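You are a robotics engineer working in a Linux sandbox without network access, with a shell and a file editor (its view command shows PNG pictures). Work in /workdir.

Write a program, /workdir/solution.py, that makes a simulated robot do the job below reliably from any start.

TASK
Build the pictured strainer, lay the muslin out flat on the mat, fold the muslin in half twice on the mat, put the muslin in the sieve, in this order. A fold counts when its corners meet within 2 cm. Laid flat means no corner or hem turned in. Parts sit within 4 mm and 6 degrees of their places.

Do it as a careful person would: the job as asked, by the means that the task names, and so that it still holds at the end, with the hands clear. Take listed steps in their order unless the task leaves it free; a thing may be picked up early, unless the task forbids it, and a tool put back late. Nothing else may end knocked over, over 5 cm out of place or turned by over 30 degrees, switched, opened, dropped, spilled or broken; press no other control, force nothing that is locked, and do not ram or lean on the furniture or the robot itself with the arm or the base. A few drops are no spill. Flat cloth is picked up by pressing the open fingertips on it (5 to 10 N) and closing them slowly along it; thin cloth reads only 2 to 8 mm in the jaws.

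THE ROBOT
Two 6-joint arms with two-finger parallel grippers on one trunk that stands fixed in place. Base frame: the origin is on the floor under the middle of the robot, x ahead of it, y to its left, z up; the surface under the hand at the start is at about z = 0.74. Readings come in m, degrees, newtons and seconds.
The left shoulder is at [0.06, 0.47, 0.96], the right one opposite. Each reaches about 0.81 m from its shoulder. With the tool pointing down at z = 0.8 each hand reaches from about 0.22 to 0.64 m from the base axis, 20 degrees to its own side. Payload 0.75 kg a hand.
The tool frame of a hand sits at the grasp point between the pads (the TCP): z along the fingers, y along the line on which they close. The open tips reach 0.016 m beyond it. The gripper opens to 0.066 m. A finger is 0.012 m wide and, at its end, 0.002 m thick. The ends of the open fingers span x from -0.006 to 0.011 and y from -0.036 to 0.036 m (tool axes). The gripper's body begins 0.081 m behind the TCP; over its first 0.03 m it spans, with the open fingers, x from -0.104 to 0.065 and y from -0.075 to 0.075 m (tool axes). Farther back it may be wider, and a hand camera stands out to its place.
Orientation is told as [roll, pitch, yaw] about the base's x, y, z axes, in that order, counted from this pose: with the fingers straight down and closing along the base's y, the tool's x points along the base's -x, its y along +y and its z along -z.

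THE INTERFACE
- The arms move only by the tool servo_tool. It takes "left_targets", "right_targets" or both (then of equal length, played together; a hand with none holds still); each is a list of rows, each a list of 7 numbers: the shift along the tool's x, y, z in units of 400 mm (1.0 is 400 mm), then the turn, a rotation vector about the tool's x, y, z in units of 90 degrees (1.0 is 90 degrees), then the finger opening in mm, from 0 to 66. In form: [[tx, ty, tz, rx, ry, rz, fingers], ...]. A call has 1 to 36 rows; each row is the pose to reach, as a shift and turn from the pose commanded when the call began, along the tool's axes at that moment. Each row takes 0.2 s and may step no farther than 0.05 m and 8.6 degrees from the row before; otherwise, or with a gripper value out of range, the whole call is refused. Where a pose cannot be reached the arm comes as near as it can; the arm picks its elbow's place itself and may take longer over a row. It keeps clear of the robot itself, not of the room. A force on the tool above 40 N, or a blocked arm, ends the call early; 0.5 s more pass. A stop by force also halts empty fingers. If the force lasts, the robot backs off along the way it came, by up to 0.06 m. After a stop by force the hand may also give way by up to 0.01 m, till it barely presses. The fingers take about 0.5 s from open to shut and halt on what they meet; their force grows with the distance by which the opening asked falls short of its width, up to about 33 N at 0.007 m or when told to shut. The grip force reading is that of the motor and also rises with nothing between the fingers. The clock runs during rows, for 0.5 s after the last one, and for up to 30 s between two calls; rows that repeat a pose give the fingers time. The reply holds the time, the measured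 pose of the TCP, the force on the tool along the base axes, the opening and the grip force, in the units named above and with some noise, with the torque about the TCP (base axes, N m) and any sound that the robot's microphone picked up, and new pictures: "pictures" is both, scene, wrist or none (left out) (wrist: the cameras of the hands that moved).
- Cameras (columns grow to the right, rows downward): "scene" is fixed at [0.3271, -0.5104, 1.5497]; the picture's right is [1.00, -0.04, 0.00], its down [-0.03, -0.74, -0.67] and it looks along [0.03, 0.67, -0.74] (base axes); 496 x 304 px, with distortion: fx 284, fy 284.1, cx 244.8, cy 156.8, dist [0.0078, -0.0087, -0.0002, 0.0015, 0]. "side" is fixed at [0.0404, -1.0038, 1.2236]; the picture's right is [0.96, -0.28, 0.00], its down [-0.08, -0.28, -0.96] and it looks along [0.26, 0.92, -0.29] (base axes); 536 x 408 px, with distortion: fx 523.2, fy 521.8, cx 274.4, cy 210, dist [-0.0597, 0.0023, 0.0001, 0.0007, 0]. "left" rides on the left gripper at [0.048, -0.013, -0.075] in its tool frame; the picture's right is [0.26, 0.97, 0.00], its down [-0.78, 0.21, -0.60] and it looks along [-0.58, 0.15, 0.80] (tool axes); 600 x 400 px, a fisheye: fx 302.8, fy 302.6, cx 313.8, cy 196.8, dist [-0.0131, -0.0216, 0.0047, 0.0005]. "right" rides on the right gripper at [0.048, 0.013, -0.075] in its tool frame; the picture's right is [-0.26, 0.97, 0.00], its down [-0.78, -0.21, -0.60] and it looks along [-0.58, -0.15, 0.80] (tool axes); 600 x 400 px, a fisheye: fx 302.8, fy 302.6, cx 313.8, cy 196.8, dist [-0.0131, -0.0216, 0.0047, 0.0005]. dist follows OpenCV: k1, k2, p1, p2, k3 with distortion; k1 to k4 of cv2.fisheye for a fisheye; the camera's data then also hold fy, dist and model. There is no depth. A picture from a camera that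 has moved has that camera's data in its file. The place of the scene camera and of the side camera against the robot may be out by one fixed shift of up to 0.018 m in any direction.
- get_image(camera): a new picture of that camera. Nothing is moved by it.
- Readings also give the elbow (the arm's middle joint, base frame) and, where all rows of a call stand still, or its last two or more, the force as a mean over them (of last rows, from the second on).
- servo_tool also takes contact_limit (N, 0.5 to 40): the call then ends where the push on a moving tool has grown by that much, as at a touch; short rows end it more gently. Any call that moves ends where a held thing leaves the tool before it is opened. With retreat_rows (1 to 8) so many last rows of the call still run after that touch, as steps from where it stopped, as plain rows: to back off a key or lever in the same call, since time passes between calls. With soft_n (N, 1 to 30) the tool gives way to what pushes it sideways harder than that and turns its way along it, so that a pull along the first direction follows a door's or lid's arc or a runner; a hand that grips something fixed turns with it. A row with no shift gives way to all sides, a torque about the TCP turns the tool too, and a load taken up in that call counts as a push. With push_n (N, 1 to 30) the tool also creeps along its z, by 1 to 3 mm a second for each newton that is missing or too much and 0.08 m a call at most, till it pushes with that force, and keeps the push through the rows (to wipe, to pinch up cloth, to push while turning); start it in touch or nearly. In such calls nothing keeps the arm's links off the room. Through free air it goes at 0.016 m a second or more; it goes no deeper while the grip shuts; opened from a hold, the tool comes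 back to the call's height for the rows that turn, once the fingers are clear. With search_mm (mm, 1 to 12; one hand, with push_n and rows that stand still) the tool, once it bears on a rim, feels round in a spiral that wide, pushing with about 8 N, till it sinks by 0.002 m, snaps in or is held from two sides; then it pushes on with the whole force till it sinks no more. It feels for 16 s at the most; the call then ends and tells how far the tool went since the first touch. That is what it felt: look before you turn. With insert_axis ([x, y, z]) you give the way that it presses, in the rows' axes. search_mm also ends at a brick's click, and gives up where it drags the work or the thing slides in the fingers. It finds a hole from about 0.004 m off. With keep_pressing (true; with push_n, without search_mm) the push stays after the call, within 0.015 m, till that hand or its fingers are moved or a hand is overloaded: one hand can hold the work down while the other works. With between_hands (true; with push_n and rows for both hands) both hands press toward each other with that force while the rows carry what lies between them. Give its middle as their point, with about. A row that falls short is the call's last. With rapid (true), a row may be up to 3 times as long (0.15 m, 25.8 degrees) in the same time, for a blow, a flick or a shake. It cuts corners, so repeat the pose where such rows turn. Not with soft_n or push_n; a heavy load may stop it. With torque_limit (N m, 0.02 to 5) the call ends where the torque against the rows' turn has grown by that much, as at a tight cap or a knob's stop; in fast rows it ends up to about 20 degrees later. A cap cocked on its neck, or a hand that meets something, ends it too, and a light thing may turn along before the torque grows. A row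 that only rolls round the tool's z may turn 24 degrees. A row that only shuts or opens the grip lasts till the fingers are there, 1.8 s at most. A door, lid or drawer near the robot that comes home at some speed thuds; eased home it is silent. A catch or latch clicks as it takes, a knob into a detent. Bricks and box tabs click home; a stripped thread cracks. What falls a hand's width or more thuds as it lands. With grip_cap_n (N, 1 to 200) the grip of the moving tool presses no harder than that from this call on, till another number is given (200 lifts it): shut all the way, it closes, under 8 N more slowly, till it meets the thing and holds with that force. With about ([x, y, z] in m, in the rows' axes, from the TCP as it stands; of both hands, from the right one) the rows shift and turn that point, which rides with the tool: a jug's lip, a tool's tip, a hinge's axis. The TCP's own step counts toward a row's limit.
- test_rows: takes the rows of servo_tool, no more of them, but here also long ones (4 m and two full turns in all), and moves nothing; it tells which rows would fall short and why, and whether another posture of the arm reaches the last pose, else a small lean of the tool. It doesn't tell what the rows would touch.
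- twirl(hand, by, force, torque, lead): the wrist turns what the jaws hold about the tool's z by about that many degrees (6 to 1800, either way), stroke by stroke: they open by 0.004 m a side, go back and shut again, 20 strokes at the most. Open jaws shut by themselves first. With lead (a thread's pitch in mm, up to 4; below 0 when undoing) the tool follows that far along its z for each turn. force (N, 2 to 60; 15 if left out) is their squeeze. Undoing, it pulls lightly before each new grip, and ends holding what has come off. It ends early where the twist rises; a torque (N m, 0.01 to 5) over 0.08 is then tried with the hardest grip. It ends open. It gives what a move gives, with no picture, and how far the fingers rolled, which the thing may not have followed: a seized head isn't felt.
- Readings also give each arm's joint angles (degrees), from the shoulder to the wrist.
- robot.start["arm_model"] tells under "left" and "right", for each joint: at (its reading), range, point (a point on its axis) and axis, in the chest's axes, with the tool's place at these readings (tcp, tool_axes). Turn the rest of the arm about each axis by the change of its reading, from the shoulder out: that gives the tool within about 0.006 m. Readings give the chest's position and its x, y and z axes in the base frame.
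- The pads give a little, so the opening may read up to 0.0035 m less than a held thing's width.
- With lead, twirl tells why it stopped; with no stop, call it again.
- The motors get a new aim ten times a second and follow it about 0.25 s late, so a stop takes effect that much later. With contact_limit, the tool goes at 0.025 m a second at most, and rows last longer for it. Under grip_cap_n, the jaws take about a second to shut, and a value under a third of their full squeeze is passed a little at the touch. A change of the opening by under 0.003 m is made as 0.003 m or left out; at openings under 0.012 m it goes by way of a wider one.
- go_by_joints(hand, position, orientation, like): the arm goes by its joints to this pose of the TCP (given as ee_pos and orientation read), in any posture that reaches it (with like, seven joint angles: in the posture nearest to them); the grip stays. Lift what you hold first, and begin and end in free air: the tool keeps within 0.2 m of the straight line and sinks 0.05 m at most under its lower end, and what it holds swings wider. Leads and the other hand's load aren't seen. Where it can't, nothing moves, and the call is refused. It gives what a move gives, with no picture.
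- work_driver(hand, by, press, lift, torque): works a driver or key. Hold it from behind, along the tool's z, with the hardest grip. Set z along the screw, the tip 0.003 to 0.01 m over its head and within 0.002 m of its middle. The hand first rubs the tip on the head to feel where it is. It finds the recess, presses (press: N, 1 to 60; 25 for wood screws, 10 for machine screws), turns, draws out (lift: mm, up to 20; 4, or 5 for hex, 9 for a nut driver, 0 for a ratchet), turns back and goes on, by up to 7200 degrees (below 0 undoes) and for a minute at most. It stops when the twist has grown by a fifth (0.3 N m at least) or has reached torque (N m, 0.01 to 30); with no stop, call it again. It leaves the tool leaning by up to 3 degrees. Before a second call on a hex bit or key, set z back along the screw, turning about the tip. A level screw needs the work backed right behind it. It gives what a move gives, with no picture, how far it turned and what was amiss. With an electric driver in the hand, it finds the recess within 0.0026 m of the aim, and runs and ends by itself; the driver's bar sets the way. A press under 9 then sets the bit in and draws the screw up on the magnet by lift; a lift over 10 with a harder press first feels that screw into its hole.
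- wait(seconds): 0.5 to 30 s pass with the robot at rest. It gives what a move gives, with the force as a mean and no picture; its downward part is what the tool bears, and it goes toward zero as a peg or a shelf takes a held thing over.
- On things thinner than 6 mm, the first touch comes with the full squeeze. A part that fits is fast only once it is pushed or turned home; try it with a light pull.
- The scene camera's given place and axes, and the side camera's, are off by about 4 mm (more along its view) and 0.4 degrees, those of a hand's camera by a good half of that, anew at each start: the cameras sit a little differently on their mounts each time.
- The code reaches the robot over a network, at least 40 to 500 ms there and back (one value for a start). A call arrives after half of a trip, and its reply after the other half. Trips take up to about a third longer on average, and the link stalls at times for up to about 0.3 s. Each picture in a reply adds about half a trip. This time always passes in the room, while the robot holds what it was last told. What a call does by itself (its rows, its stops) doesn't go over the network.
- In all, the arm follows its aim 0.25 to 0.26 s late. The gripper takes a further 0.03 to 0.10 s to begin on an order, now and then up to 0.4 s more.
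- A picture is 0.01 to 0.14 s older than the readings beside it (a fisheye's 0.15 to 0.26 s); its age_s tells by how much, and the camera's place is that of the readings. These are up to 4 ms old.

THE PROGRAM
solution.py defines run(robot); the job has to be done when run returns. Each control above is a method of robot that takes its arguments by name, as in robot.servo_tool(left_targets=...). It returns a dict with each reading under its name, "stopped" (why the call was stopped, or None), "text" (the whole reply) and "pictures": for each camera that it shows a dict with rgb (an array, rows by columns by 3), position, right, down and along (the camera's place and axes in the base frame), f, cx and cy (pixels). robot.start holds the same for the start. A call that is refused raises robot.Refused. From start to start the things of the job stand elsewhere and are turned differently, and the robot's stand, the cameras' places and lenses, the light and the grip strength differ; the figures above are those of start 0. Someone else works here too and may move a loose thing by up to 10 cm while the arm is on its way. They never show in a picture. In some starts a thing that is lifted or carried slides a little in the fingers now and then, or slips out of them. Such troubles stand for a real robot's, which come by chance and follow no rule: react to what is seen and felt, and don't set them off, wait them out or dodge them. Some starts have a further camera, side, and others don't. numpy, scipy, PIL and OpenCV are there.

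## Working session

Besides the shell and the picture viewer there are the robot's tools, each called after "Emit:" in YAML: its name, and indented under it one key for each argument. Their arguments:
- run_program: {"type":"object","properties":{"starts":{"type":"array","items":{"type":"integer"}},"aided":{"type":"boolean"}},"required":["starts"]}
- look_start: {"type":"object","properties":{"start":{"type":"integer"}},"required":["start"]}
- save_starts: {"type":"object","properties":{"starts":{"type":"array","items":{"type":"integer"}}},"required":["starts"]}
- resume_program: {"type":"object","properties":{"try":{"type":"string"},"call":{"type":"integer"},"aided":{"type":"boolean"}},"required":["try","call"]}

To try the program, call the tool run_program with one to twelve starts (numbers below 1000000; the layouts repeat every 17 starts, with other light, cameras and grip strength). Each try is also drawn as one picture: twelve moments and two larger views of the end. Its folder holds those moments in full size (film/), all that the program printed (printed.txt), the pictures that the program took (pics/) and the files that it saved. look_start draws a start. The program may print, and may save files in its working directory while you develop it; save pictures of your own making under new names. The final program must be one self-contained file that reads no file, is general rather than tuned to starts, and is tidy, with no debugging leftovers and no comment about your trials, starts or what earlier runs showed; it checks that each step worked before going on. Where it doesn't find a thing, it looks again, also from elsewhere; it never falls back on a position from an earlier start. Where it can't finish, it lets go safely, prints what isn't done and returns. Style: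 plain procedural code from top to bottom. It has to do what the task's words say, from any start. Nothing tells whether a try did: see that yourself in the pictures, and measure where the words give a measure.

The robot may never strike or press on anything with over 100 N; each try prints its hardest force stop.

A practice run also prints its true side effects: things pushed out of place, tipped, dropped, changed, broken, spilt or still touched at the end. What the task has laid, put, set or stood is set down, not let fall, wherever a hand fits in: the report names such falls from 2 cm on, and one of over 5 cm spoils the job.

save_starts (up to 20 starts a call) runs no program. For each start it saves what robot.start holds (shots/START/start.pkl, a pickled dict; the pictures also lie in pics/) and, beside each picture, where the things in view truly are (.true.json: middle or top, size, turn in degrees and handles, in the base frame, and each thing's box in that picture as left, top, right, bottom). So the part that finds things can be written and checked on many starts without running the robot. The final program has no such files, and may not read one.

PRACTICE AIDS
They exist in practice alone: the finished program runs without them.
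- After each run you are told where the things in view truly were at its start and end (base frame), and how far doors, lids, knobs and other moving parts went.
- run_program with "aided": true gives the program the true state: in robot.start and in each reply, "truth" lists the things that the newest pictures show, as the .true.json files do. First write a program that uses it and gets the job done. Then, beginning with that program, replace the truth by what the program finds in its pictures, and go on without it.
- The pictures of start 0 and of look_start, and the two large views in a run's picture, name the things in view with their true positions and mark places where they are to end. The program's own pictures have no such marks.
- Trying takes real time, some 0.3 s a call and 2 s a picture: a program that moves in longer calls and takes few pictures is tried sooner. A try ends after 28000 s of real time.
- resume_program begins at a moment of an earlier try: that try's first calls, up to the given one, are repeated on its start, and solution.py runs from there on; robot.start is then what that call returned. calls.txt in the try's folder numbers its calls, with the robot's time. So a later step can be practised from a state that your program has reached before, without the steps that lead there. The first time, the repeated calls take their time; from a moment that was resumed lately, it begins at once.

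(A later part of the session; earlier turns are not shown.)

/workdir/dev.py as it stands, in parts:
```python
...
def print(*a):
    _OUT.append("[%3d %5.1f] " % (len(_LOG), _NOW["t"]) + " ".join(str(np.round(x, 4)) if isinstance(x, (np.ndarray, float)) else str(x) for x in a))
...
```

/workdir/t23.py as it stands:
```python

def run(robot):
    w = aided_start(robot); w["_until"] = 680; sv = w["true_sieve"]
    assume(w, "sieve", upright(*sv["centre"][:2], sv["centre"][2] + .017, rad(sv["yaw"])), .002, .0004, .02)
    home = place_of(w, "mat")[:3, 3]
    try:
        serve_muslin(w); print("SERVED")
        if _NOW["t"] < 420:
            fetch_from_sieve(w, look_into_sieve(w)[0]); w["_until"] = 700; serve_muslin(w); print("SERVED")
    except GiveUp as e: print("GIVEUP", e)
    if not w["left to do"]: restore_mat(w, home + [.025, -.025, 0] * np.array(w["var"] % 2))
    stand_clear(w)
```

```bash
cd /workdir && cat src/70_fold.py
```

```text
# ---------------------------------------------------------------- folding
# Layers cannot be told apart in a picture, so a corner is only seen while it juts out from the others.
# A fold's end is told by its lowest corner, the way in which the top layer was laid, and the way out to its side.

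MIDDLE_RIDGE = (0.001, 0.057, 0.029, 0.0)
END_SCOOPS = [(-0.008, tab, tab, 0.0028) for tab in (0.027, 0.033, 0.036)]
CORNER_SCOOPS = [(-0.008, tab, tab, 0.0046) for tab in (0.038, 0.046, 0.05)]
STAGGER, OVERLAP, END_INSET = 0.036, 0.005, 0.045


def fold_ends(cloth, toward):
    """The two corners that lie behind and the two that lie ahead in this direction, in matching order."""
    turned = (np.roll(corners_of(cloth), -k, 0) for k in range(4))
    a, b, c, d = max(turned, key=lambda own: unit(own[2] - own[1] + own[3] - own[0]) @ toward)
    return np.array([a, b]), np.array([d, c])


def look_at_ends(w, ends):
    """Look straight down on these ends, and note the muslin's points at each: ahead of its corner, and out to its side."""
    options = [{hand: watch_pose(w, hand, end["corner"], SIDES[hand] * turn, 0.24) for hand, end in ends.items()}
               for turn in (0.0, -0.5, 0.5, -1.0)]
    options = [poses for poses in options if all(T is not None for T in poses.values())]
    if not options:
        raise GiveUp("cannot look at the fold")
    poses = max(options, key=lambda poses: min(clearance(w, poses), 0.02))
    for tasks in in_turns(w, [{"hand": hand, "pose": T} for hand, T in poses.items()]):
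        park_others(w, tasks)
        for view in watch(w, {hand: poses[hand] for hand in tasks}):
            end = ends[view["hand"]]
            local = (MAP_XY - end["corner"][:2]) @ np.c_[end["way"], end["aside"]][:2]
            cells = tidy(np.all(cloth_cells(w, view), 0), 1, 1) & np.all((local > -0.045) & (local < 0.05), 2)
            pieces = cv2.connectedComponents(cells)[1]
            inner = pieces[(cells > 0) & np.all(local < 0, 2)]
            end["points"] = local[pieces == np.bincount(inner).argmax()] if len(inner) > 20 else np.full((1, 2), -0.045)
            corner_map(w, view, end)  # DEV


def foremost_corner(end):
    """Where the foremost layer's corner lies: how far ahead of the end's corner, and out to its side."""
    ahead, aside = end["points"].T
    front = np.percentile(ahead[aside > aside.max() - 0.035], 99.5)
    return front, np.percentile(aside[ahead > front - np.clip(front - 0.003, 0.006, 0.016)], 99)


def beyond(end, ahead, aside):
    return end["corner"] + ahead * end["way"] + aside * end["aside"]


def true_up(w, ends, leave):
    """Draw the top layer out until it shows at these ends, and back until it juts out by `leave`; tell whether it does."""
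    shown = set()
    for leeway in (0.004, 0.006, 0.008, 0.009, 0.009):
        look_at_ends(w, ends)
        drags = []
        for hand, end in ends.items():
            ahead, aside = foremost_corner(end)
            print("overhang", hand, round(ahead * 1e3, 1), round(aside * 1e3, 1))  # DEV
            if min(ahead, aside) < -0.03:
                return False
            inside = beyond(end, ahead - 0.04, aside - 0.027)
            if ahead < 0.005 and hand not in shown:
                drags.append((inside, (0.014 - leave / 2) * end["way"], end["way"]))
                continue
            shown.add(hand)
            if ahead > leave + leeway or abs(aside) > leeway + 0.003:
                back = max(ahead - leave, 0.0)
                drags.append((inside, -back * end["way"] - (aside + 0.25 * back) * end["aside"], end["way"]))
        if not drags:
            return True
        drag(w, drags)
    return False


def pat(w, ends):
    """Press these ends' corners down."""
    drag(w, [(beyond(end, -0.011, -0.011), np.zeros(3), end["way"]) for end in ends.values()], 5.0)


def middle_routes(w, hand, middle, spoke, way, trail):
    """Ways for a hand to lift a point of the fold line, swing round and trail both halves down: (grasp, poses)."""
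    swing, end = wrap(bearing(trail) - bearing(way)), place_of(w, "mat")[:3, 3] + 0.052 * trail
    stages = [(middle + (end - 0.18 * trail - middle) * share + 0.145 * UP, share) for share in np.linspace(0, 1, 4)]
    stages += [(end - behind * trail + height * UP, 1.0) for behind, height in ((0.135, 0.1), (0.045, 0.04), (0.0, 0.008))]
    found = []
    for grasp in grasps_at(w, hand, middle + spoke - MIDDLE_RIDGE[2] * way, way, MIDDLE_RIDGE):
        yaw, route = split_turn(w[hand], grasp["pose"])[2], []
        for point, share in stages:
            T = hold_pose(w, hand, point + rot(UP * swing * share) @ (spoke + 0.0015 * unit(spoke)), yaw + swing * share)
            if T is None or abs(split_turn(w[hand], T)[2] - yaw - swing * share) > 1:
                break
            route.append(T)
        else:
            found.append((grasp, route))
    return found


def plan_first_fold(w, cloth, side):
    """Both hands' grasps and routes, and the way they trail, for a closed edge on the far (1) or near (-1) side; or None."""
    behind, ahead = fold_ends(cloth, side * heading(yaw_of(lay_frame(w))))
    way = unit((ahead - behind).sum(0))
    right, left = sorted((behind + ahead) / 2 - STAGGER / 2 * way, key=lambda point: point[1])
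    for turn in (-0.7, -0.55):
        trail = side * heading(turn)
        for reach in ((0.36, -0.36), (0.4, -0.4), (0.39, -0.43), (0.36, -0.45), (0.3, -0.3)):
            options = [middle_routes(w, hand, (left + right) / 2, own * (left - right), way, trail) for hand, own in zip(HANDS, reach)]
            for both in sorted(itertools.product(*options), key=lambda both: both[0][0]["cost"] + both[1][0]["cost"]):
                grasps, routes = (dict(zip(HANDS, own)) for own in zip(*both))
                if tightest(w, {hand: grasps[hand]["pose"] for hand in HANDS}, routes) > 0.004:
                    print("fold plan", turn, reach, [np.degrees(split_turn(w[h], T)).round() for h in HANDS for T in (grasps[h]["pose"], routes[h][3], routes[h][-1])])  # DEV
                    return grasps, routes, trail
    return None


def fold_first(w, cloth):
    """Lift the flat muslin along its middle line and trail it down, the hem last held on top; tell whether it is true."""
    side = 1 if not w["held_at"] or np.mean(w["held_at"], 0)[0] < cloth["middle"][0] else -1
    plan = plan_first_fold(w, cloth, side) or plan_first_fold(w, cloth, -side)
    if plan is None:
        return False
    grasps, routes, way = plan
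    begin_fold(w, 1, -grasps["left"]["way"], side); w["_way"] = -way  # DEV
    if not pinch(w, grasps):
        return False
    carry(w, {hand: routes[hand][:4] for hand in HANDS}, 0.025)
    held = carry(w, {hand: routes[hand][4:] for hand in HANDS}, 0.018)
    w["held_at"], w["open_side"] = [tip_of(tool(w, hand)) for hand in HANDS], -way
    let_go(w, dict.fromkeys(HANDS, way), 0.024)
    cloth = search_cloth(w)
    closed, hem = fold_ends(cloth, -way)
    lengths = (closed - hem) @ way
    if not held or np.abs(lengths - (SIDE + STAGGER) / 2).max() > 0.024:
        return False
    ends = {hand_at(w, own): {"corner": own, "way": -way, "aside": unit(own - other), "short": 1.5 * length - 0.72 * SIDE}
            for own, other, length in zip(hem, hem[::-1], lengths)}
    if len(ends) < 2:
        return False
    look_at_ends(w, ends)
    for end in ends.values():
        end["corner"] = beyond(end, *foremost_corner(end))
    hem_length = np.linalg.norm(ends["left"]["corner"] - ends["right"]["corner"])
    print("lower", hem_length, lengths, [(h, e["corner"].round(4), round(e["short"] * 1e3)) for h, e in ends.items()]); ends_state(w, ends)  # DEV
    if abs(hem_length - SIDE) > 0.018:
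        return False
    drag(w, [(beyond(end, -0.035 - end["short"], -0.028), -(end["short"] + 0.012) * way, way) for end in ends.values()])
    if not true_up(w, ends, 0.002):
        return False
    w["ends"] = {hand: beyond(end, *np.percentile(end["points"], 99.7, axis=0)) for hand, end in ends.items()}
    cloth_state(w, "trued"); pat(w, ends); cloth_state(w, "patted")  # DEV
    return True


def scoops_at(w, cloth, point, way, style):
    """The left hand's ways to scoop up all layers near a point."""
    return [grasp for grasp in edge_grasps(w, "left", cloth, point, way, style) if grasp["style"] == style]


def turning_route(w, grasp, start, goal):
    """How far back the fingers can point, and the poses that turn the muslin's point `start` over onto `goal`; or None."""
    way, first = unit(goal - start), tip_of(grasp["held"])
    span = goal - start + (OVERLAP - 2 * (first - start) @ way) * way
    twist = 2 * wrap(bearing(way) - bearing(grasp["way"]))
    hinge = np.cross(UP, rot(UP * twist) @ grasp["way"])
    for back in np.arange(0.6, -0.65, -0.1):
        route = [at_tip(rot(hinge * back * share) @ rot(UP * twist * share) @ grasp["held"][:3, :3],
                        first + span * (1 - np.cos(np.pi * share)) / 2
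                        + UP * (0.008 * share + 0.38 * (span @ way) * np.sin(np.pi * share)))
                 for share in np.linspace(0.1, 1.0, 10)]
        if all(fits(w, "left", T, 0.003) for T in [shifted(route[-1], 0.03 * way)] + route[::-1]):
            return back, route
    return None


def layer_left(w, grasp):
    """Whether the left hand's camera still sees muslin lying where this scoop has lifted it from."""
    cloth, seen = cloth_cells(w, look(w, "left"))
    middle = tip_of(grasp["held"]) - (0.25 * grasp["style"][2] + 0.005) * grasp["way"]
    zone = seen & covered(upright(*middle, bearing(grasp["way"])), 0.009, 0.02)
    print("zone", zone.sum(), (cloth & zone).sum())  # DEV
    return (cloth & zone).sum() > 0.2 * zone.sum()


def lift_all_layers(w, grasp, route):
    """Scoop up the muslin's edge and lift it along the route; put it back if it slips or a layer stays behind."""
    if not pinch(w, {"left": grasp}, again=False):
        return False
    held = carry(w, {"left": route}, 0.014)
    cloth_state(w, "lifted")  # DEV
    if held and not layer_left(w, grasp):
        return True
    carry(w, {"left": route[-2::-1] + [raised(grasp["held"], 0.005)]}, 0.014)
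    let_go(w, {"left": -grasp["way"]}, grasp["style"][2])
    return False


def plan_second_fold(w, cloth, style):
    """The best way for the left hand to scoop up one end of the doubled muslin and turn it over, or None."""
    plans = []
    for cost, (moved, resting) in enumerate((HANDS[::-1], HANDS)):
        start, goal = w["ends"][moved], w["ends"][resting]
        way = unit(goal - start)
        across = np.cross(way, np.cross(way, w["open_side"]))
        for skew in (0.0, 0.25, 0.5):
            for grasp in scoops_at(w, cloth, start + END_INSET * across, np.cos(skew) * way + np.sin(skew) * across, style):
                if found := turning_route(w, grasp, start, goal):
                    plans.append({"cost": cost + grasp["cost"] + 4 * skew ** 2 - 1.5 * found[0], "grasp": grasp,
                                  "back": found[0], "route": found[1], "end": {"corner": goal, "way": way, "aside": -across}})
    return min(plans, key=lambda plan: plan["cost"], default=None)


def fold_second(w):
    """Turn one end of the doubled muslin over onto the other; tell whether the corners were seen to meet."""
    for style in END_SCOOPS:
        cloth = search_cloth(w)
        plan = plan_second_fold(w, cloth, style) if has_folds(cloth, 1) else None
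        if plan is None:
            return False
        route, end = plan["route"], plan["end"]
        print("turn", plan["grasp"]["style"], round(plan["back"], 2), round(plan["cost"], 2), end["way"].round(1)); begin_fold(w, 2, end["way"], end["corner"])  # DEV
        if lift_all_layers(w, plan["grasp"], route[:3]):
            break
    else:
        return False
    held = carry(w, {"left": route[3:]}, 0.014)
    settle(w, "left", route[-1], 0.003, TIP, 1)
    print("turned", miss_of(w, "left", route[-1], TIP) * 1e3, w["left"]["opening"]); cloth_state(w, "down")  # DEV
    level = at_tip(rot(np.cross(end["way"], UP) * max(plan["back"], 0)) @ route[-1][:3, :3], tip_of(route[-1]) - 0.002 * UP)
    let_go(w, {"left": end["way"]}, style[2] + 0.006, poses={"left": level}, opening=20.0)
    cloth_state(w, "released")  # DEV
    w["held_at"], w["loose_end"] = [end["corner"]], {hand_at(w, end["corner"]): end}
    done = held and true_up(w, w["loose_end"], 0.007)
    cloth_state(w, "trued"); pat(w, w["loose_end"]); cloth_state(w, "patted")  # DEV
    return done


# ---------------------------------------------------------------- into the sieve

SIEVE_DEPTH, SIEVE_INSIDE = 0.028, 0.079


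def sieve_route(w, grasp, inward):
    """The left hand's poses that take the hanging muslin over the sieve and trail it in, and the way it trails; or None."""
    sieve, routes = place_of(w, "sieve"), []
    floor, first_yaw = sieve[:3, 3] - UP * SIEVE_DEPTH, split_turn(w["left"], grasp["held"])[2]
    for way in (heading(yaw_of(sieve) + (k + 0.5) * np.pi / 2) for k in range(4)):
        yaw = first_yaw + wrap(bearing(way) - bearing(-inward))
        points = [floor + way * ahead + UP * height for ahead, height in
                  ((-0.078, 0.193), (-0.078, 0.143), (-0.024, 0.09), (0.03, 0.036), (0.05, 0.009))]
        route = [hold_pose(w, "left", np.r_[(tip_of(grasp["held"]) + 0.1 * inward)[:2], points[0][2]], first_yaw)]
        route += [hold_pose(w, "left", point, yaw, margin=-1.0) for point in points]
        if all(T is not None for T in route) and all(abs(split_turn(w["left"], T)[2] - yaw) < 1 for T in route[1:]):
            routes.append((abs(yaw - first_yaw) + 4 * tilt_of(route[-1] @ pose(DOWN)), route, way))
    return min(routes, key=lambda option: option[0])[1:] if routes else None


def plan_carry(w, cloth, style):
    """How the left hand scoops up the folded muslin by its loose corners: grasp, first lift, route and its way; or None."""
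    corners = corners_of(cloth)
    corner = min(corners, key=lambda corner: np.linalg.norm(corner - w["held_at"][0]))
    inward, grasps = unit(corners.mean(0) - corner), []
    for skew in (0.0, 0.3, -0.3, 0.6, -0.6):
        way = rot(UP * skew) @ inward
        grasps += [dict(grasp, cost=grasp["cost"] + 12 * skew ** 2)
                   for grasp in scoops_at(w, cloth, corner + 0.04 * abs(skew) * (inward - way), way, style)]
    for grasp in sorted(grasps, key=lambda grasp: grasp["cost"]):
        plan, yaw = sieve_route(w, grasp, inward), split_turn(w["left"], grasp["held"])[2]
        lift = [hold_pose(w, "left", tip_of(grasp["held"]) + ahead * inward + height * UP, yaw)
                for ahead, height in ((0.005, 0.03), (0.03, 0.07))]
        if plan is not None and all(T is not None for T in lift):
            print("carry", grasp["style"], np.degrees(wrap(bearing(grasp["way"]) - bearing(inward))).round(), np.degrees(split_turn(w["left"], grasp["pose"])).round(), np.degrees(split_turn(w["left"], plan[0][-1])).round())  # DEV
            return grasp, lift, *plan
    return None


def look_into_sieve(w):
    """The points of the sieve's floor that muslin covers, their share of it, and the share of its rim under muslin."""
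    sieve = place_of(w, "sieve")
    view = without_surroundings(w, view_of(w, sieve[:3, 3], 0.5, 0.3), sieve[2, 3] + 0.01)
    colour, seen = overhead(view, sieve[2, 3] - SIEVE_DEPTH + 0.008)
    floor = seen & covered(sieve, SIEVE_INSIDE, SIEVE_INSIDE)
    mesh, white = np.percentile(colour[floor, 0], [12, 97])
    least = max(0.4 * mesh + 0.6 * white, 1.2 * mesh)
    cloth = (tidy(colour[..., 0] > least, 4, 0) > 0) & floor
    colour, seen = overhead(view, sieve[2, 3])
    rim = seen & covered(sieve, 0.0855, 0.0855) & ~covered(sieve, 0.0815, 0.0815)
    on_rim = (colour[..., 0] > least) & (colour[..., 0] > 0.88 * colour[..., 1]) & rim
    print("in sieve", round(cloth.sum() / floor.sum(), 2), round(on_rim.sum() / max(rim.sum(), 1), 3), mesh, white, floor.sum())  # DEV
    return MAP_XY[cloth], cloth.sum() / floor.sum(), on_rim.sum() / max(rim.sum(), 1)


def fetch_from_sieve(w, points):
    """Take the muslin, which covers these points, out of the sieve and back to the mat."""
    sieve = place_of(w, "sieve")
    inner = points[np.linalg.norm(points - sieve[:2, 3], axis=1) < 0.035]
    spot = np.r_[inner.mean(0) if len(inner) else sieve[:2, 3], sieve[2, 3] - SIEVE_DEPTH + 0.008]
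    T = hold_pose(w, "left", spot, outward(w, "left", spot), margin=-1.0)
    route = None if T is None else trail_route(w, "left", T)
    if route is None:
        raise GiveUp("the muslin lies badly in the sieve")
    trail_out(w, {"hand": "left", "way": unit(T[:3, 1] * [1, 1, 0]), "style": RIDGE, "pose": T, "held": T}, route)


def put_in_sieve(w):
    """Scoop up the folded muslin by its loose corners and lay it in the sieve; tell whether it is seen to lie there."""
    recheck(w, "sieve")
    for style in CORNER_SCOOPS:
        cloth = search_cloth(w)
        plan = plan_carry(w, cloth, style) if has_folds(cloth, 2) else None
        if plan is None:
            return False
        grasp, lift, route, way = plan
        if lift_all_layers(w, grasp, lift):
            break
        if not true_up(w, w["loose_end"], 0.007):
            return False
    else:
        return False
    held = carry(w, {"left": route[:1]}, 0.025) and carry(w, {"left": route[1:2]}, 0.025)
    cloth_state(w, "hanging")  # DEV
    if held:
        carry(w, {"left": route[2:]}, 0.012)
    cloth_state(w, "down")  # DEV
    regain_aims(w, ["left"])
    set_grips(w, ["left"], 20.0)
    ahead = shifted(tool(w, "left"), 0.018 * way)
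    move(w, "left", ahead, raised(ahead, 0.1), grip=26.0, step=0.014)
    cloth_state(w, "laid"); sieve_pat(w, route[-1], way)  # DEV
    points, on_floor, on_rim = look_into_sieve(w)
    cloth_state(w, "end")  # DEV
    if 0.45 < on_floor < 0.8 and on_rim < 0.015:
        return True
    if on_floor > 0.15:
        fetch_from_sieve(w, points)
    return False
```

```bash
cd /workdir && cat fake5.py f3.py rp.py devc.py h5.py
```

```text
"""whole cloth job on the stand-in: fake5.py K..."""
import fake,sys,os,numpy as np
from fake import *
def rect(c,a,hx,hy): return (apply(upright(*c[:2],0,a),[[-hx,-hy,0],[hx,-hy,0],[hx,hy,0],[-hx,hy,0]])[:,:2])
def hook(name,fn):
    if name not in G: return
    f=G[name]
    def g(w,*a,**k):
        r=f(w,*a,**k);fn(w,r,*a);return r
    G[name]=g
S={}
def setp(w,p): F=S['F'];F.polys=[np.array(p)-F.T['mat'][0]['centre'][:2]];F.n=1
M=lambda w:place_of(w,'mat')[:2,3]
hook('draw_out',lambda w,r,*a:setp(w,np.array(POLY[2])+M(w)))
hook('spread_out',lambda w,r,*a:setp(w,rect(lay_frame(w)[:2,3],yaw_of(lay_frame(w)),.121,.121)))
def released(w,r,*a):
    n=w.get('_n',0)
    if n==1:
        c=np.mean(w['held_at'],0)+.02*-w['open_side'];o=w['open_side'];p=np.cross(UP,o)*.121
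        S['P']=np.array([c+p,c-p,c-p+.131*o,c+p+.131*o]);setp(w,S['P'][:,:2])
    if n==2:
        c=w['_goal'];y=w['_way'];o=w['open_side'];P=np.array([c+.009*y,c+.009*y-.122*o,c-.115*y-.122*o,c-.115*y])[:,:2]
        S['P']=None;setp(w,P if cross2(P[1]-P[0],P[2]-P[1])>0 else P[::-1])
hook('let_go',released)
def dragged(w,r,drags):
    if w['_n']==1 and drags:
        d=np.mean([v[1] for v in drags.values()],0)@w['open_side'];S['P'][:2]+=d/2*w['open_side'];S['P'][2:]+=(d-.02*(d>.03))*w['open_side'];setp(w,S['P'][:,:2])
hook('drag_top',dragged)
def spread(w,r,*a):
    setp(w,rect(lay_frame(w)[:2,3],yaw_of(lay_frame(w)),.121,.121))
    if os.environ.get('FAR'): w['held_at']=[lay_frame(w)[:3,3]+[.1,0,0]]
    else: w['held_at']=[lay_frame(w)[:3,3]-[.1,0,0]]
hook('spread_out',spread)
G['layer_left']=lambda *a:False
class F3(Fake):
    def servo_tool(s,**k):
        n=s.n;r=Fake.servo_tool(s,**k);s.n=n;return r
os.makedirs('/tmp/fk',exist_ok=True);os.chdir('/tmp/fk')
for k in map(int,sys.argv[1:]):
    G['_LOG'].clear();G['_OUT'].clear();G['_NOW']['t']=0;print('start',k);S['F']=F3(k,POLY);G['run'](S['F'])
    print('\n'.join(l[:230] for l in G['_OUT'] if any(t in l for t in os.environ.get('SHOW','] turn ,FOLD,TIGHT,strokes,SIEVE,SIDE,overhang,] carry,rror').split(','))))
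from fake import *
import sys
G['print']=lambda *a,**k:None
exec(open('f2.py').read().split('for k in map')[0].split("G['print']=lambda *a,**k:None")[1])
for k in map(int,sys.argv[1].split(',')):
    F=Fake(k,POLY);w=F.w;m=F.T['mat'][0];b=F.T['strainer base'][0]
    assume(w,'mat',upright(*m['centre'][:2],.744,wrap(np.radians(m['yaw']),np.pi/2)))
    w['blocks']['strainer']=(upright(*b['centre'][:2],.868,np.radians(b['yaw'])),.122,.096);w['blocks']['sieve']=(upright(*b['centre'][:2],.892,np.radians(b['yaw'])),.088,.088)
    r=''
    for d in ((0,0),(.02,.015),(-.02,-.01)):
      for side in (1,-1):
        L=lay_frame(w);P=apply(L,np.array([[-.12,.12,0],[-.12,-.12,0],[.12,-.12,0],[.12,.12,0]])+[*d,0]);p=plan_first_fold(w,outline(P),side)
        r+=' | %+d '%side+('      -     ' if p is None else '%4.0f %3.0f %3.0f'%(np.degrees(bearing(side*p[2])),1e3*np.linalg.norm(tip_of(p[0]['left']['held'])-tip_of(p[0]['right']['held'])),max(np.degrees(tilt_of(T@pose(DOWN))) for h in HANDS for T in p[1][h])))
    print('%2d'%k,r)
"""load the library and logged runs offline"""
import glob, pickle, os, sys
exec(''.join(open(f).read() for f in sorted(glob.glob('/workdir/src/[1-8]*.py'))))
np.set_printoptions(precision=4,suppress=True,linewidth=190)
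def load(run):
    if not os.path.isdir(run): run=glob.glob(f'/workdir/runs/{run}*')[0]
    s,L=pickle.load(open(run+'/log.pkl','rb'))
    files={c:sorted(glob.glob(f'{run}/pics/*_{c}.png')) for c in('left','right','scene','side')}
    need={c:sum(c in r.get('pictures',{}) for r in [s]+[l[2] for l in L]) for c in files}
    files={c:f[len(f)-need[c]:] for c,f in files.items()}
    for r in [s]+[l[2] for l in L]:
        for c,p in r.get('pictures',{}).items():
            p['file']=files[c].pop(0);p['rgb']=cv2.imread(p['file'])[...,::-1].copy()
    return s,L
class Replay:
    class Refused(Exception): pass
    class End(BaseException): pass
    def __init__(s,run,upto=None): s.start,s.L=load(run);s.k=0;s.upto=upto or len(s.L)
    def __getattr__(s,name):
        def call(**k):
            if s.k>=s.upto: raise s.End('end')
            n,kk,r=s.L[s.k]
            if n!=name: raise s.End(f'diverged at {s.k}: {name} vs {n}')
            s.k+=1
            if 'refused' in r: raise s.Refused(r['refused'])
            return r
        return call
def mmdeg(v): return np.r_[v[:3]*1e3,np.degrees(v[3:])].round(2)
def save(name,img,scale=1):
    if scale!=1: img=cv2.resize(img,None,fx=scale,fy=scale,interpolation=cv2.INTER_CUBIC if scale>1 else cv2.INTER_AREA)
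    cv2.imwrite(name,img[...,::-1] if img.ndim==3 else img)
def grid(ims,cols):
    h=max(i.shape[0] for i in ims);w=max(i.shape[1] for i in ims)
    M=np.zeros((h*((len(ims)+cols-1)//cols),w*cols,3),np.uint8)
    for k,i in enumerate(ims): M[k//cols*h:k//cols*h+i.shape[0],k%cols*w:k%cols*w+i.shape[1]]=i if i.ndim==3 else i[...,None]
    return M
def draw(view,T,E,im=None,col=(255,0,0),sc=1):
    im=cv2.resize(view['rgb'],None,fx=sc,fy=sc,interpolation=cv2.INTER_CUBIC) if im is None else im
    for u in project(view,apply(T,E[:,:3])): cv2.circle(im,tuple(int(round((v+.5)*sc-.5)) for v in u),1 if sc>1.5 else 0,col,-1)
    return im
def label(im,t):
    im=im.copy();cv2.putText(im,str(t),(4,18),0,.6,(255,0,0),2);return im
def world_at(run,call,ck=None):
    """w with the filter of the last checkpoint at or before the call (or the given one), and the views taken up to it"""
    s,L=load(run); cks=sorted(glob.glob(run+'/ck_*.pkl')); f=[c for c in cks if int(c[-7:-4])<=(call if ck is None else ck)][-1]
    w=pickle.load(open(f,'rb')); w['quiet']=True; views={}
    for k,(n,a,r) in enumerate(L[:call+1]):
        if 'refused' in r: continue
        if 'left_ee_pos' in r: take_readings(w,r)
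        for h in HANDS:
            if h in r.get('pictures',{}): views[k,h]=make_view(w,h,r['pictures'][h]); views[k,h]['truth']=r.get('truth')
    return w,views,L

LAYOUT = {(0.409, 0.009): 0, (0.404, 0.049): 1, (0.41, 0.046): 2, (0.428, 0.028): 3, (0.417, 0.051): 4, (0.396, 0.011): 5, (0.397, 0.057): 6, (0.42, 0.081): 7, (0.381, 0.051): 8, (0.424, 0.059): 9, (0.388, 0.019): 10, (0.423, 0.035): 11, (0.439, 0.06): 12, (0.403, 0.031): 13, (0.408, 0.027): 14, (0.409, 0.026): 15, (0.433, 0.051): 16}
rad = np.radians
def truth(w, name):
    return [t for t in w["reply"].get("truth", []) if t["name"] == name and "centre" in t]
MAT_SHAPE = lambda e: silhouette(rectangle(.15, .15, 0, BLUER, .01), .004, e)
def cloth_state(w, tag=""):
    for t in truth(w, "muslin"):
        c = np.array(t["own_corners"]); w["true_corners"] = c; w["open"] = t.get("lies_open")
        print("  cloth", tag, t["own_corners"], t.get("lies_open"), t.get("top_z"), np.linalg.norm(c - np.roll(c, -1, 0), axis=1).round(3))
        return c
    print("  cloth", tag, "not in view"); return w["true_corners"]

def show_map(w, views, cloth, tr=(), box=(.18, .7, -.36, .26)):
    col = np.zeros(MAP_XY.shape[:2] + (3,)); n = np.zeros(MAP_XY.shape[:2])
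    for v in views:
        c, s = overhead(v, .745); col += c * s[..., None]; n += s
    im = np.ascontiguousarray((col / np.maximum(n, 1)[..., None]).clip(0, 255).astype(np.uint8))
    P = lambda p: tuple(np.round((np.asarray(p[:2]) - MAP_START) / CELL).astype(int)[::-1].tolist())
    if cloth:
        for p in cloth['outline']: cv2.circle(im, P(p), 0, (255, 0, 0))
        for j in jutting_points(cloth):
            cv2.line(im, P(j['point']), P(j['point'] + .02 * heading(j['inward'])), (0, 160, 0), 1); cv2.circle(im, P(j['point']), int(2 + 6 * j['likeness']), (0, 160, 0), 1)
    for t in tr:
        if t['name'] == 'muslin':
            for c in t['own_corners']: cv2.drawMarker(im, P(c), (255, 0, 255), cv2.MARKER_TILTED_CROSS, 7)
    w["_map"] = (im, P, box, "%.2f" % cloth['share'] if cloth else '-')
def save_map(w, marks=(), text=""):
    im, P, box, t = w.pop("_map"); im = im.copy()
    for p in marks: cv2.line(im, P(p[0]), P(p[1]), (0, 0, 255), 5)
    a, b = P([box[0], box[2]]), P([box[1], box[3]])
    im = np.ascontiguousarray(im[a[1]:b[1], a[0]:b[0]][::-1, ::-1]); cv2.putText(im, "%d: %s %s" % (len(_LOG), t, text), (4, 18), 0, .55, (255, 0, 0), 2)
    cv2.imwrite("map_%03d.png" % len(_LOG), im[..., ::-1])
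_find_cloth = find_cloth
def find_cloth(w, views):
    c = _find_cloth(w, views); show_map(w, views, c, w["reply"].get("truth", [])); return c
_pinch = pinch
def pinch(w, grasps, again=True):
    if "_map" in w: save_map(w, [[apply(g["pose"], TIP + [0, s * opening_for(g) / 2000, 0]) for s in (-1, 1)] for g in grasps.values()])
    r = _pinch(w, grasps, again); cloth_state(w, "pinched"); return r
def checkpoint(w, tag):
    print("checkpoint", tag); _pickle.dump({k: v for k, v in w.items() if k not in ("robot", "reply", "_map", "last_fit")}, open("ck_%03d.pkl" % len(_LOG), "wb"))
def aided_start(robot):
    w = new_world(robot); w["chance"] = np.random.default_rng(int(robot.start["left_ee_pos"][0] * 1e4)); w["true_corners"] = None
    mat, base = truth(w, "mat")[0], truth(w, "strainer base")[0]; sv = [t for t in truth(w, "sieve") if t["centre"][2] > .75][0]; w["var"] = LAYOUT[tuple(mat["centre"][:2])]
    for hand in HANDS: reset_aim(w, hand)
    assume(w, "mat", upright(*mat["centre"][:2], .744, wrap(rad(mat["yaw"]), np.pi / 2)), .0004, .0004, .005)
    w["blocks"]["strainer"] = (upright(*base["centre"][:2], .868, rad(base["yaw"])), .122, .096)
    w["blocks"]["sieve0"] = (upright(*base["centre"][:2], .892, rad(base["yaw"])), .088, .088)
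    m = place_of(w, "mat")[:3, 3]; w["cloth_limit"] = base["centre"][1] - .125
    for v in watch(w, {h: watch_pose(w, h, m, SIDES[h] * 1.0, .33, .55) for h in HANDS}): observe(w, v, "mat", mat_shape)
    for v in watch(w, {h: watch_pose(w, h, m, -SIDES[h] * 1.75, .4, .42) for h in HANDS}): observe(w, v, "mat", mat_shape)
    feel_height(w, {h: hold_pose(w, h, apply(lay_frame(w), [-.03, SIDES[h] * .1, 0]), yaw_of(lay_frame(w))) for h in HANDS}, MAT_TOP)
    w["held_at"] = []; w["missed_at"] = []; w["true_sieve"] = sv
    return w

def resumed(robot, path):
    w = _pickle.load(open("/workdir/runs/" + path, "rb")); w["robot"] = robot; take_readings(w, robot.start)
    for h in HANDS: reset_aim(w, h)
    return w
_SHOTS = []
def snap(w, hand, point, tag, size=70, view=None):
    v = view or look(w, hand); u = pixels(v, np.array(point))
    im = cv2.resize(cv2.getRectSubPix(v["rgb"], (2 * size, 2 * size), tuple(map(float, u))), (220, 220), interpolation=cv2.INTER_CUBIC)
    im = np.ascontiguousarray((255 * (im[::-1, ::-1] / 255.) ** 1.5).astype(np.uint8)); cv2.putText(im, tag, (3, 14), 0, .5, (255, 0, 0), 1); _SHOTS.append(im)
    M = np.zeros((220 * ((len(_SHOTS) + 7) // 8), 1760, 3), np.uint8)
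    for k, i in enumerate(_SHOTS): M[k // 8 * 220:k // 8 * 220 + 220, k % 8 * 220:k % 8 * 220 + 220] = i
    cv2.imwrite("snaps.png", M[..., ::-1])

def variant():
    import os
    for k in range(99):
        try: os.close(os.open("/workdir/lock/%d" % k, os.O_CREAT | os.O_EXCL)); print("variant", k, _time.time()); return k
        except FileExistsError: pass

def see(w, target):
    cloth = look_at_cloth(w, target); cloth_state(w, "seen %.2f" % cloth["share"])
    corners, miss = four_sides(cloth); gaps = corner_gaps(cloth)[1]
    print("quad", miss, side_lengths(corners), "gaps", (gaps * 1e3).round())
    return cloth, corners, miss, gaps

TRUE_NAME = {"base": "strainer base", "dish": "drip dish", "can": "catch can", "hopper": "tin hopper", "sieve": "sieve", "mat": "mat", **dict.fromkeys(POSTS, "strainer post")}
def part_state(w, name, tag, held=None):
    T = tool(w, "left") @ held if held is not None else place_of(w, name); th = THINGS[name]
    c = apply(T, [0, 0, (th["above"] - th["below"]) / 2]); b = truth(w, "strainer base"); ts = truth(w, TRUE_NAME[name])
    if not ts: print("  true", name, tag, "not in view"); return
    t = min(ts, key=lambda t: np.linalg.norm(t["centre"] - c))
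    if b: w["true_base"] = b[0]
    b = w["true_base"]; B = upright(*b["centre"][:2], .756, rad(b["yaw"])); own = place_of(w, "base"); own = upright(*own[:3, 3], yaw_of(B) + wrap(yaw_of(own) - yaw_of(B), np.pi))
    print("  true", name, tag, "in base", (apply(inv(B), t["centre"]) * 1e3).round(1), "yaw", wrap(rad(t["yaw"] - b["yaw"]), th["period"] or 7).round(3), "tilt", t.get("tilt"), "believed", (apply(inv(own), c) * 1e3).round(1), "tilt", np.degrees(np.arccos(min(T[2, 2], 1))).round(1), "base", b["centre"], b["yaw"])
from rp import *
ims=[]
for d in ['040_start%d'%k for k in (34,36,39,40,42,43,50)]+['039_start%d'%k for k in (18,23,26,27,28)]:
    d='runs/'+d; s,L=load(d); w,V,L=world_at(d,len(L)-1); v=V[max(V)]
    sv=w['true_sieve']; S=upright(*sv['centre'][:2],sv['centre'][2]-.009,np.radians(sv['yaw']))
    g=np.stack(np.meshgrid(np.linspace(.12,-.12,240),np.linspace(.12,-.12,240),indexing='ij'),-1); P=apply(S,np.dstack([g,np.zeros((240,240))]))
    uv=pixels(v,P.reshape(-1,3)).reshape(240,240,2).astype(np.float32); im=cv2.remap(v['rgb'],uv[...,0],uv[...,1],cv2.INTER_LINEAR)
    for t in v['truth']:
        if t['name']=='muslin':
            for p in t['own_corners']:
                q=apply(inv(S),p); cv2.drawMarker(im,(int(120-q[1]*1e3),int(120-q[0]*1e3)),(255,0,255),cv2.MARKER_TILTED_CROSS,7)
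    ims.append(label(im,d[5:8]+d[-2:]+' %.2f'%sv['centre'][2]))
save('v/m.png',grid(ims,6))
```

```bash
cd /workdir && grep -nE "in_groups|drag_top|outlines_at|outer_corner|smooth_out|END_SCOOP\b|\bBACK\b|RELEASE" src/*.py hooks.py devc.py t23.py; cat fake.py | head -80; cat dev.py; cat > lint.py <<'E'
"""undefined names and unused top-level names"""
import ast,sys,builtins,symtable
src=open(sys.argv[1]).read();t=ast.parse(src)
top=symtable.symtable(src,'x','exec');names={s.get_name() for s in top.get_symbols() if s.is_assigned() or s.is_imported() or s.is_namespace()}
used=set()
def walk(tab):
    for s in tab.get_symbols():
        if s.is_referenced() and (s.is_global() or tab is top):
            used.add(s.get_name())
            if s.get_name() not in names and not hasattr(builtins,s.get_name()): print('UNDEFINED',s.get_name(),'in',tab.get_name())
        if tab is not top and s.is_local() and not s.is_referenced() and not s.get_name().startswith(('_','.')) and not any(s.get_name() in [x.get_name() for x in c.get_symbols()] for c in tab.get_children()): print('unused local',s.get_name(),'in',tab.get_name())
    for c in tab.get_children(): walk(c)
walk(top);print('unused',sorted(names-used))
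E
python3 lint.py solution.py
```

```text
"""a kinematic stand-in for the robot, to catch slips in the code before a real try"""
import sys,pickle,numpy as np,cv2,os,json,glob
src=open('/workdir/solution.py').read();G={};exec(compile(src,'solution.py','exec'),G);globals().update({k:v for k,v in G.items() if k not in('print','__builtins__')})
from c1 import truths
class Fake:
    class Refused(Exception): pass
    def __init__(s,k,poly):
        s.start=pickle.load(open(f'/workdir/shots/{k}/start.pkl','rb'));s.T=truths(k);s.start['truth']=[t for v in s.T.values() for t in v]
        s.w=new_world(s);s.aim={h:s.w[h]['read'] for h in HANDS};s.op={h:.066 for h in HANDS};s.t=0;s.polys=poly;s.n=0;s.q={h:s.w[h]['q'] for h in HANDS}
    def pic(s,h):
        p=dict(s.start['pictures'][h]);p['camera']=s.pose[h]@s.w[h]['mount'];uv=np.stack(np.indices((400,600))[::-1],-1).astype(float)
        d=sight_lines(p,uv);o=p['camera'][:3,3];P=o+d*((.744-o[2])/np.minimum(d[...,2],-1e-3))[...,None]
        m=s.T['mat'][0];L=apply(inv(upright(*m['centre'],np.radians(m['yaw']))),P);im=np.zeros((400,600,3),np.uint8)+np.uint8([150,190,215]);im[np.abs(L[...,:2]).max(2)<.15]=110
        poly=np.array(s.polys[min(s.n,len(s.polys)-1)]);poly=poly+(m['centre'][:2] if s.n else 0)
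        im[(cross2(np.roll(poly,-1,0)-poly,P[...,None,:2]-poly)>0).all(2)]=245;p['rgb']=im;del p['camera'];return p
    def reply(s,hands=(),pictures='none'):
        r={'t':s.t,'stopped':None,'text':'','truth':s.start['truth']};s.pose={}
        for h in HANDS:
            q=solve_joints(s.w[h],s.aim[h],s.q[h])
            if q is None: q=s.q[h];r['text']+=h+' hand out of reach'
            if ((q<s.w[h]['range'][:,0])|(q>s.w[h]['range'][:,1])).any(): print('JOINT LIMIT',h,np.degrees(q))
            s.q[h]=q;q=q+softness(s.w[h],q)[0];z=tip_of(chain(s.w[h],q)[0])[2];q=q if z>.744 else solve_joints(s.w[h],raised(chain(s.w[h],q)[0],.744-z),q);T=s.pose[h]=chain(s.w[h],q)[0];R=T[:3,:3]@DOWN
            r.update({h+'_ee_pos':T[:3,3],h+'_orientation':np.degrees([np.arctan2(R[2,1],R[2,2]),-np.arcsin(R[2,0]),np.arctan2(R[1,0],R[0,0])]),h+'_joint angles':np.insert(np.degrees(q),2,0),h+'_opening':s.op[h],h+'_wrist_force':[0,0,0],h+'_grasp_force':0})
        r['pictures']={h:s.pic(h) for h in hands} if pictures in('wrist','both') else {}
        return r
    def go_by_joints(s,hand,position,orientation,like):
        r,p,y=np.radians(orientation);s.aim[hand]=pose(tool_axes(y,p,r),position);s.t+=1;return s.reply()
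    def get_image(s,camera): return {'pictures':{camera:s.pic(camera)} if camera in HANDS else {}}
    def wait(s,seconds): return s.reply()
    def servo_tool(s,pictures='none',**k):
        hs=[h for h in HANDS if h+'_targets' in k];A={h:s.aim[h] for h in hs};was=min(s.op.values());worst=np.ones(2)
        for i in range(len(k[hs[0]+'_targets'])):
            for h in hs:
                r=np.array(k[h+'_targets'][i]);T=A[h]@from6(np.r_[r[:3]*.4,r[3:6]*np.pi/2]);d=to6(inv(s.aim[h])@T)
                assert np.linalg.norm(d[:3])<.05*(1+2*k.get('rapid',0)) and np.linalg.norm(d[3:])<.15*(1+2*k.get('rapid',0)),d
                s.aim[h]=T;s.op[h]=max(r[6]/1e3,.0016);q=solve_joints(s.w[h],T,s.q[h]);s.q[h]=s.q[h] if q is None else q
            B={h:arm_balls(s.w,h,s.aim[h]) for h in HANDS};g=gap_between(*B.values())
            b=s.T['strainer base'][0];rl=room_left(B['left'],[(upright(*b['centre'][:2],.868,np.radians(b['yaw'])),.122,.096),(upright(*b['centre'][:2],.892,np.radians(b['yaw'])),.088,.088)])
            worst=np.minimum(worst,[g,rl])
            s.t+=.2
        if worst.min()<0: print('CLASH call',len(G['_LOG']),worst)
        if was<.003 and min(s.op.values())>.003 and 15<min(s.op.values())*1e3<17: s.n+=1
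        s.t+=.7;return s.reply(hs,pictures)
POLY=[[[.5,-.29],[.62,-.3],[.63,-.22],[.54,-.18],[.49,-.23]],[[0,-.17],[.06,.03],[0,.11],[-.04,.04]],[[-.07,-.2],[.1,-.04],[-.07,.12]],[[-.12,-.13],[.1,-.12],[.12,.1],[-.08,.1]],[[-.12,-.13],[.12,-.13],[.12,.11],[-.12,.11]],[[-.12,-.13],[.0,-.13],[.0,.11],[-.12,.11]],[[-.12,-.13],[.0,-.13],[.0,-.01],[-.12,-.01]]]
if __name__=='__main__':
    os.makedirs('/tmp/fk',exist_ok=True);os.chdir('/tmp/fk')
    for k in map(int,sys.argv[1:]):
        G['_LOG'].clear();G['_OUT'].clear();print('start',k);G['run'](Fake(k,POLY))

# ---- development wrapper
import pickle as _pickle, traceback as _tb, time as _time, builtins as _b
_LOG = []
_OUT = []
_NOW = {"t": 0}
def print(*a):
    _OUT.append("[%3d %5.1f] " % (len(_LOG), _NOW["t"]) + " ".join(str(np.round(x, 4)) if isinstance(x, (np.ndarray, float)) else str(x) for x in a))
def _strip(r):
    r = dict(r); r["pictures"] = {c: {k: v for k, v in p.items() if k != "rgb"} for c, p in r.get("pictures", {}).items()}
    return r
class _Rec:
    def __init__(s, robot): s.r = robot; s.start = robot.start; s.Refused = robot.Refused
    def __getattr__(s, name):
        def call(**k):
            try: r = getattr(s.r, name)(**k)
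            except s.Refused as e:
                _LOG.append((name, k, {"refused": str(e)})); print("REFUSED", name, str(e)); raise
            _LOG.append((name, k, _strip(r))); _NOW["t"] = r.get("t", _NOW["t"])
            if r.get("stopped"): print("stopped:", r["stopped"])
            return r
        return call
_run = run
def run(robot):
    np.set_printoptions(precision=4, suppress=True, linewidth=200)
    t0 = _time.time(); c0 = _time.process_time()
    try: _run(_Rec(robot))
    except Exception: _OUT.append(_tb.format_exc()); _b.print(_OUT[-1][-400:])
    _pickle.dump((_strip(robot.start), _LOG), open("log.pkl", "wb"))
    open("log.txt", "w").write("\n".join(_OUT) + "\n")
    _b.print("wall %.0f cpu %.0f" % (_time.time() - t0, _time.process_time() - c0), _OUT[-1][-150:] if _OUT else "")
unused local starts in lay_path
unused local leg in lay_path
unused local w in within_row_limits
unused local row in within_row_limits
unused local last in within_row_limits
unused local forces in move_hands
unused local paths in move_hands
unused local lasts in move_hands
unused local i in hide
unused local j in hide
unused local colour in rectangle
unused local step in rectangle
unused local corners in rectangle
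unused local T in motions
unused local view in reaches_for
unused local points in reaches_for
unused local width in reaches_for
unused local w in park
unused local poses in clearance
unused local then in travel
unused local aside in travel
unused local up in travel
unused local force in press
unused local pictures in watch
unused local height in rise
unused local half_y in without_surroundings
unused local evidence in match_tint
unused local side in match_posts
unused local thing in locate
unused local opening in finger_room
unused local swept in way_over
unused local T in lambda
unused local half_y in hide_held
unused local w in find_cloth
unused local step in evenly
unused local length in evenly
unused local distance in look_at_cloth
unused local meet in grasps_at
unused local point in edge_grasps
unused local aside in edge_grasps
unused local extra in edge_grasps
unused local sunk in close_on_cloth
unused local w in in_turns
unused local stroke in let_go
unused local away in let_go
unused local push in drag
unused local yaw in trail_route
unused local cloth in draw_out
unused local style in draw_out
unused local end in lay_route
unused local across in lay_route
unused local width in plan_spread
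unused local routes in spread_out
unused local turn in look_at_ends
unused local end in middle_routes
unused local right in plan_first_fold
unused local left in plan_first_fold
unused local routes in fold_first
unused local span in turning_route
unused local hinge in turning_route
unused local floor in sieve_route
unused local yaw in plan_carry
unused local frame in touch_mat
unused local middle in turn_to_mat
unused local turn in turn_to_mat
unused local distance in turn_to_mat
unused local least in turn_to_mat
unused local name in truth
unused local g in pinch
unused local m in aided_start
unused local ends in ends_state
unused ['MAT_SHAPE', 'resumed', 'see', 'sight_lines', 'snap', 'variant']
```

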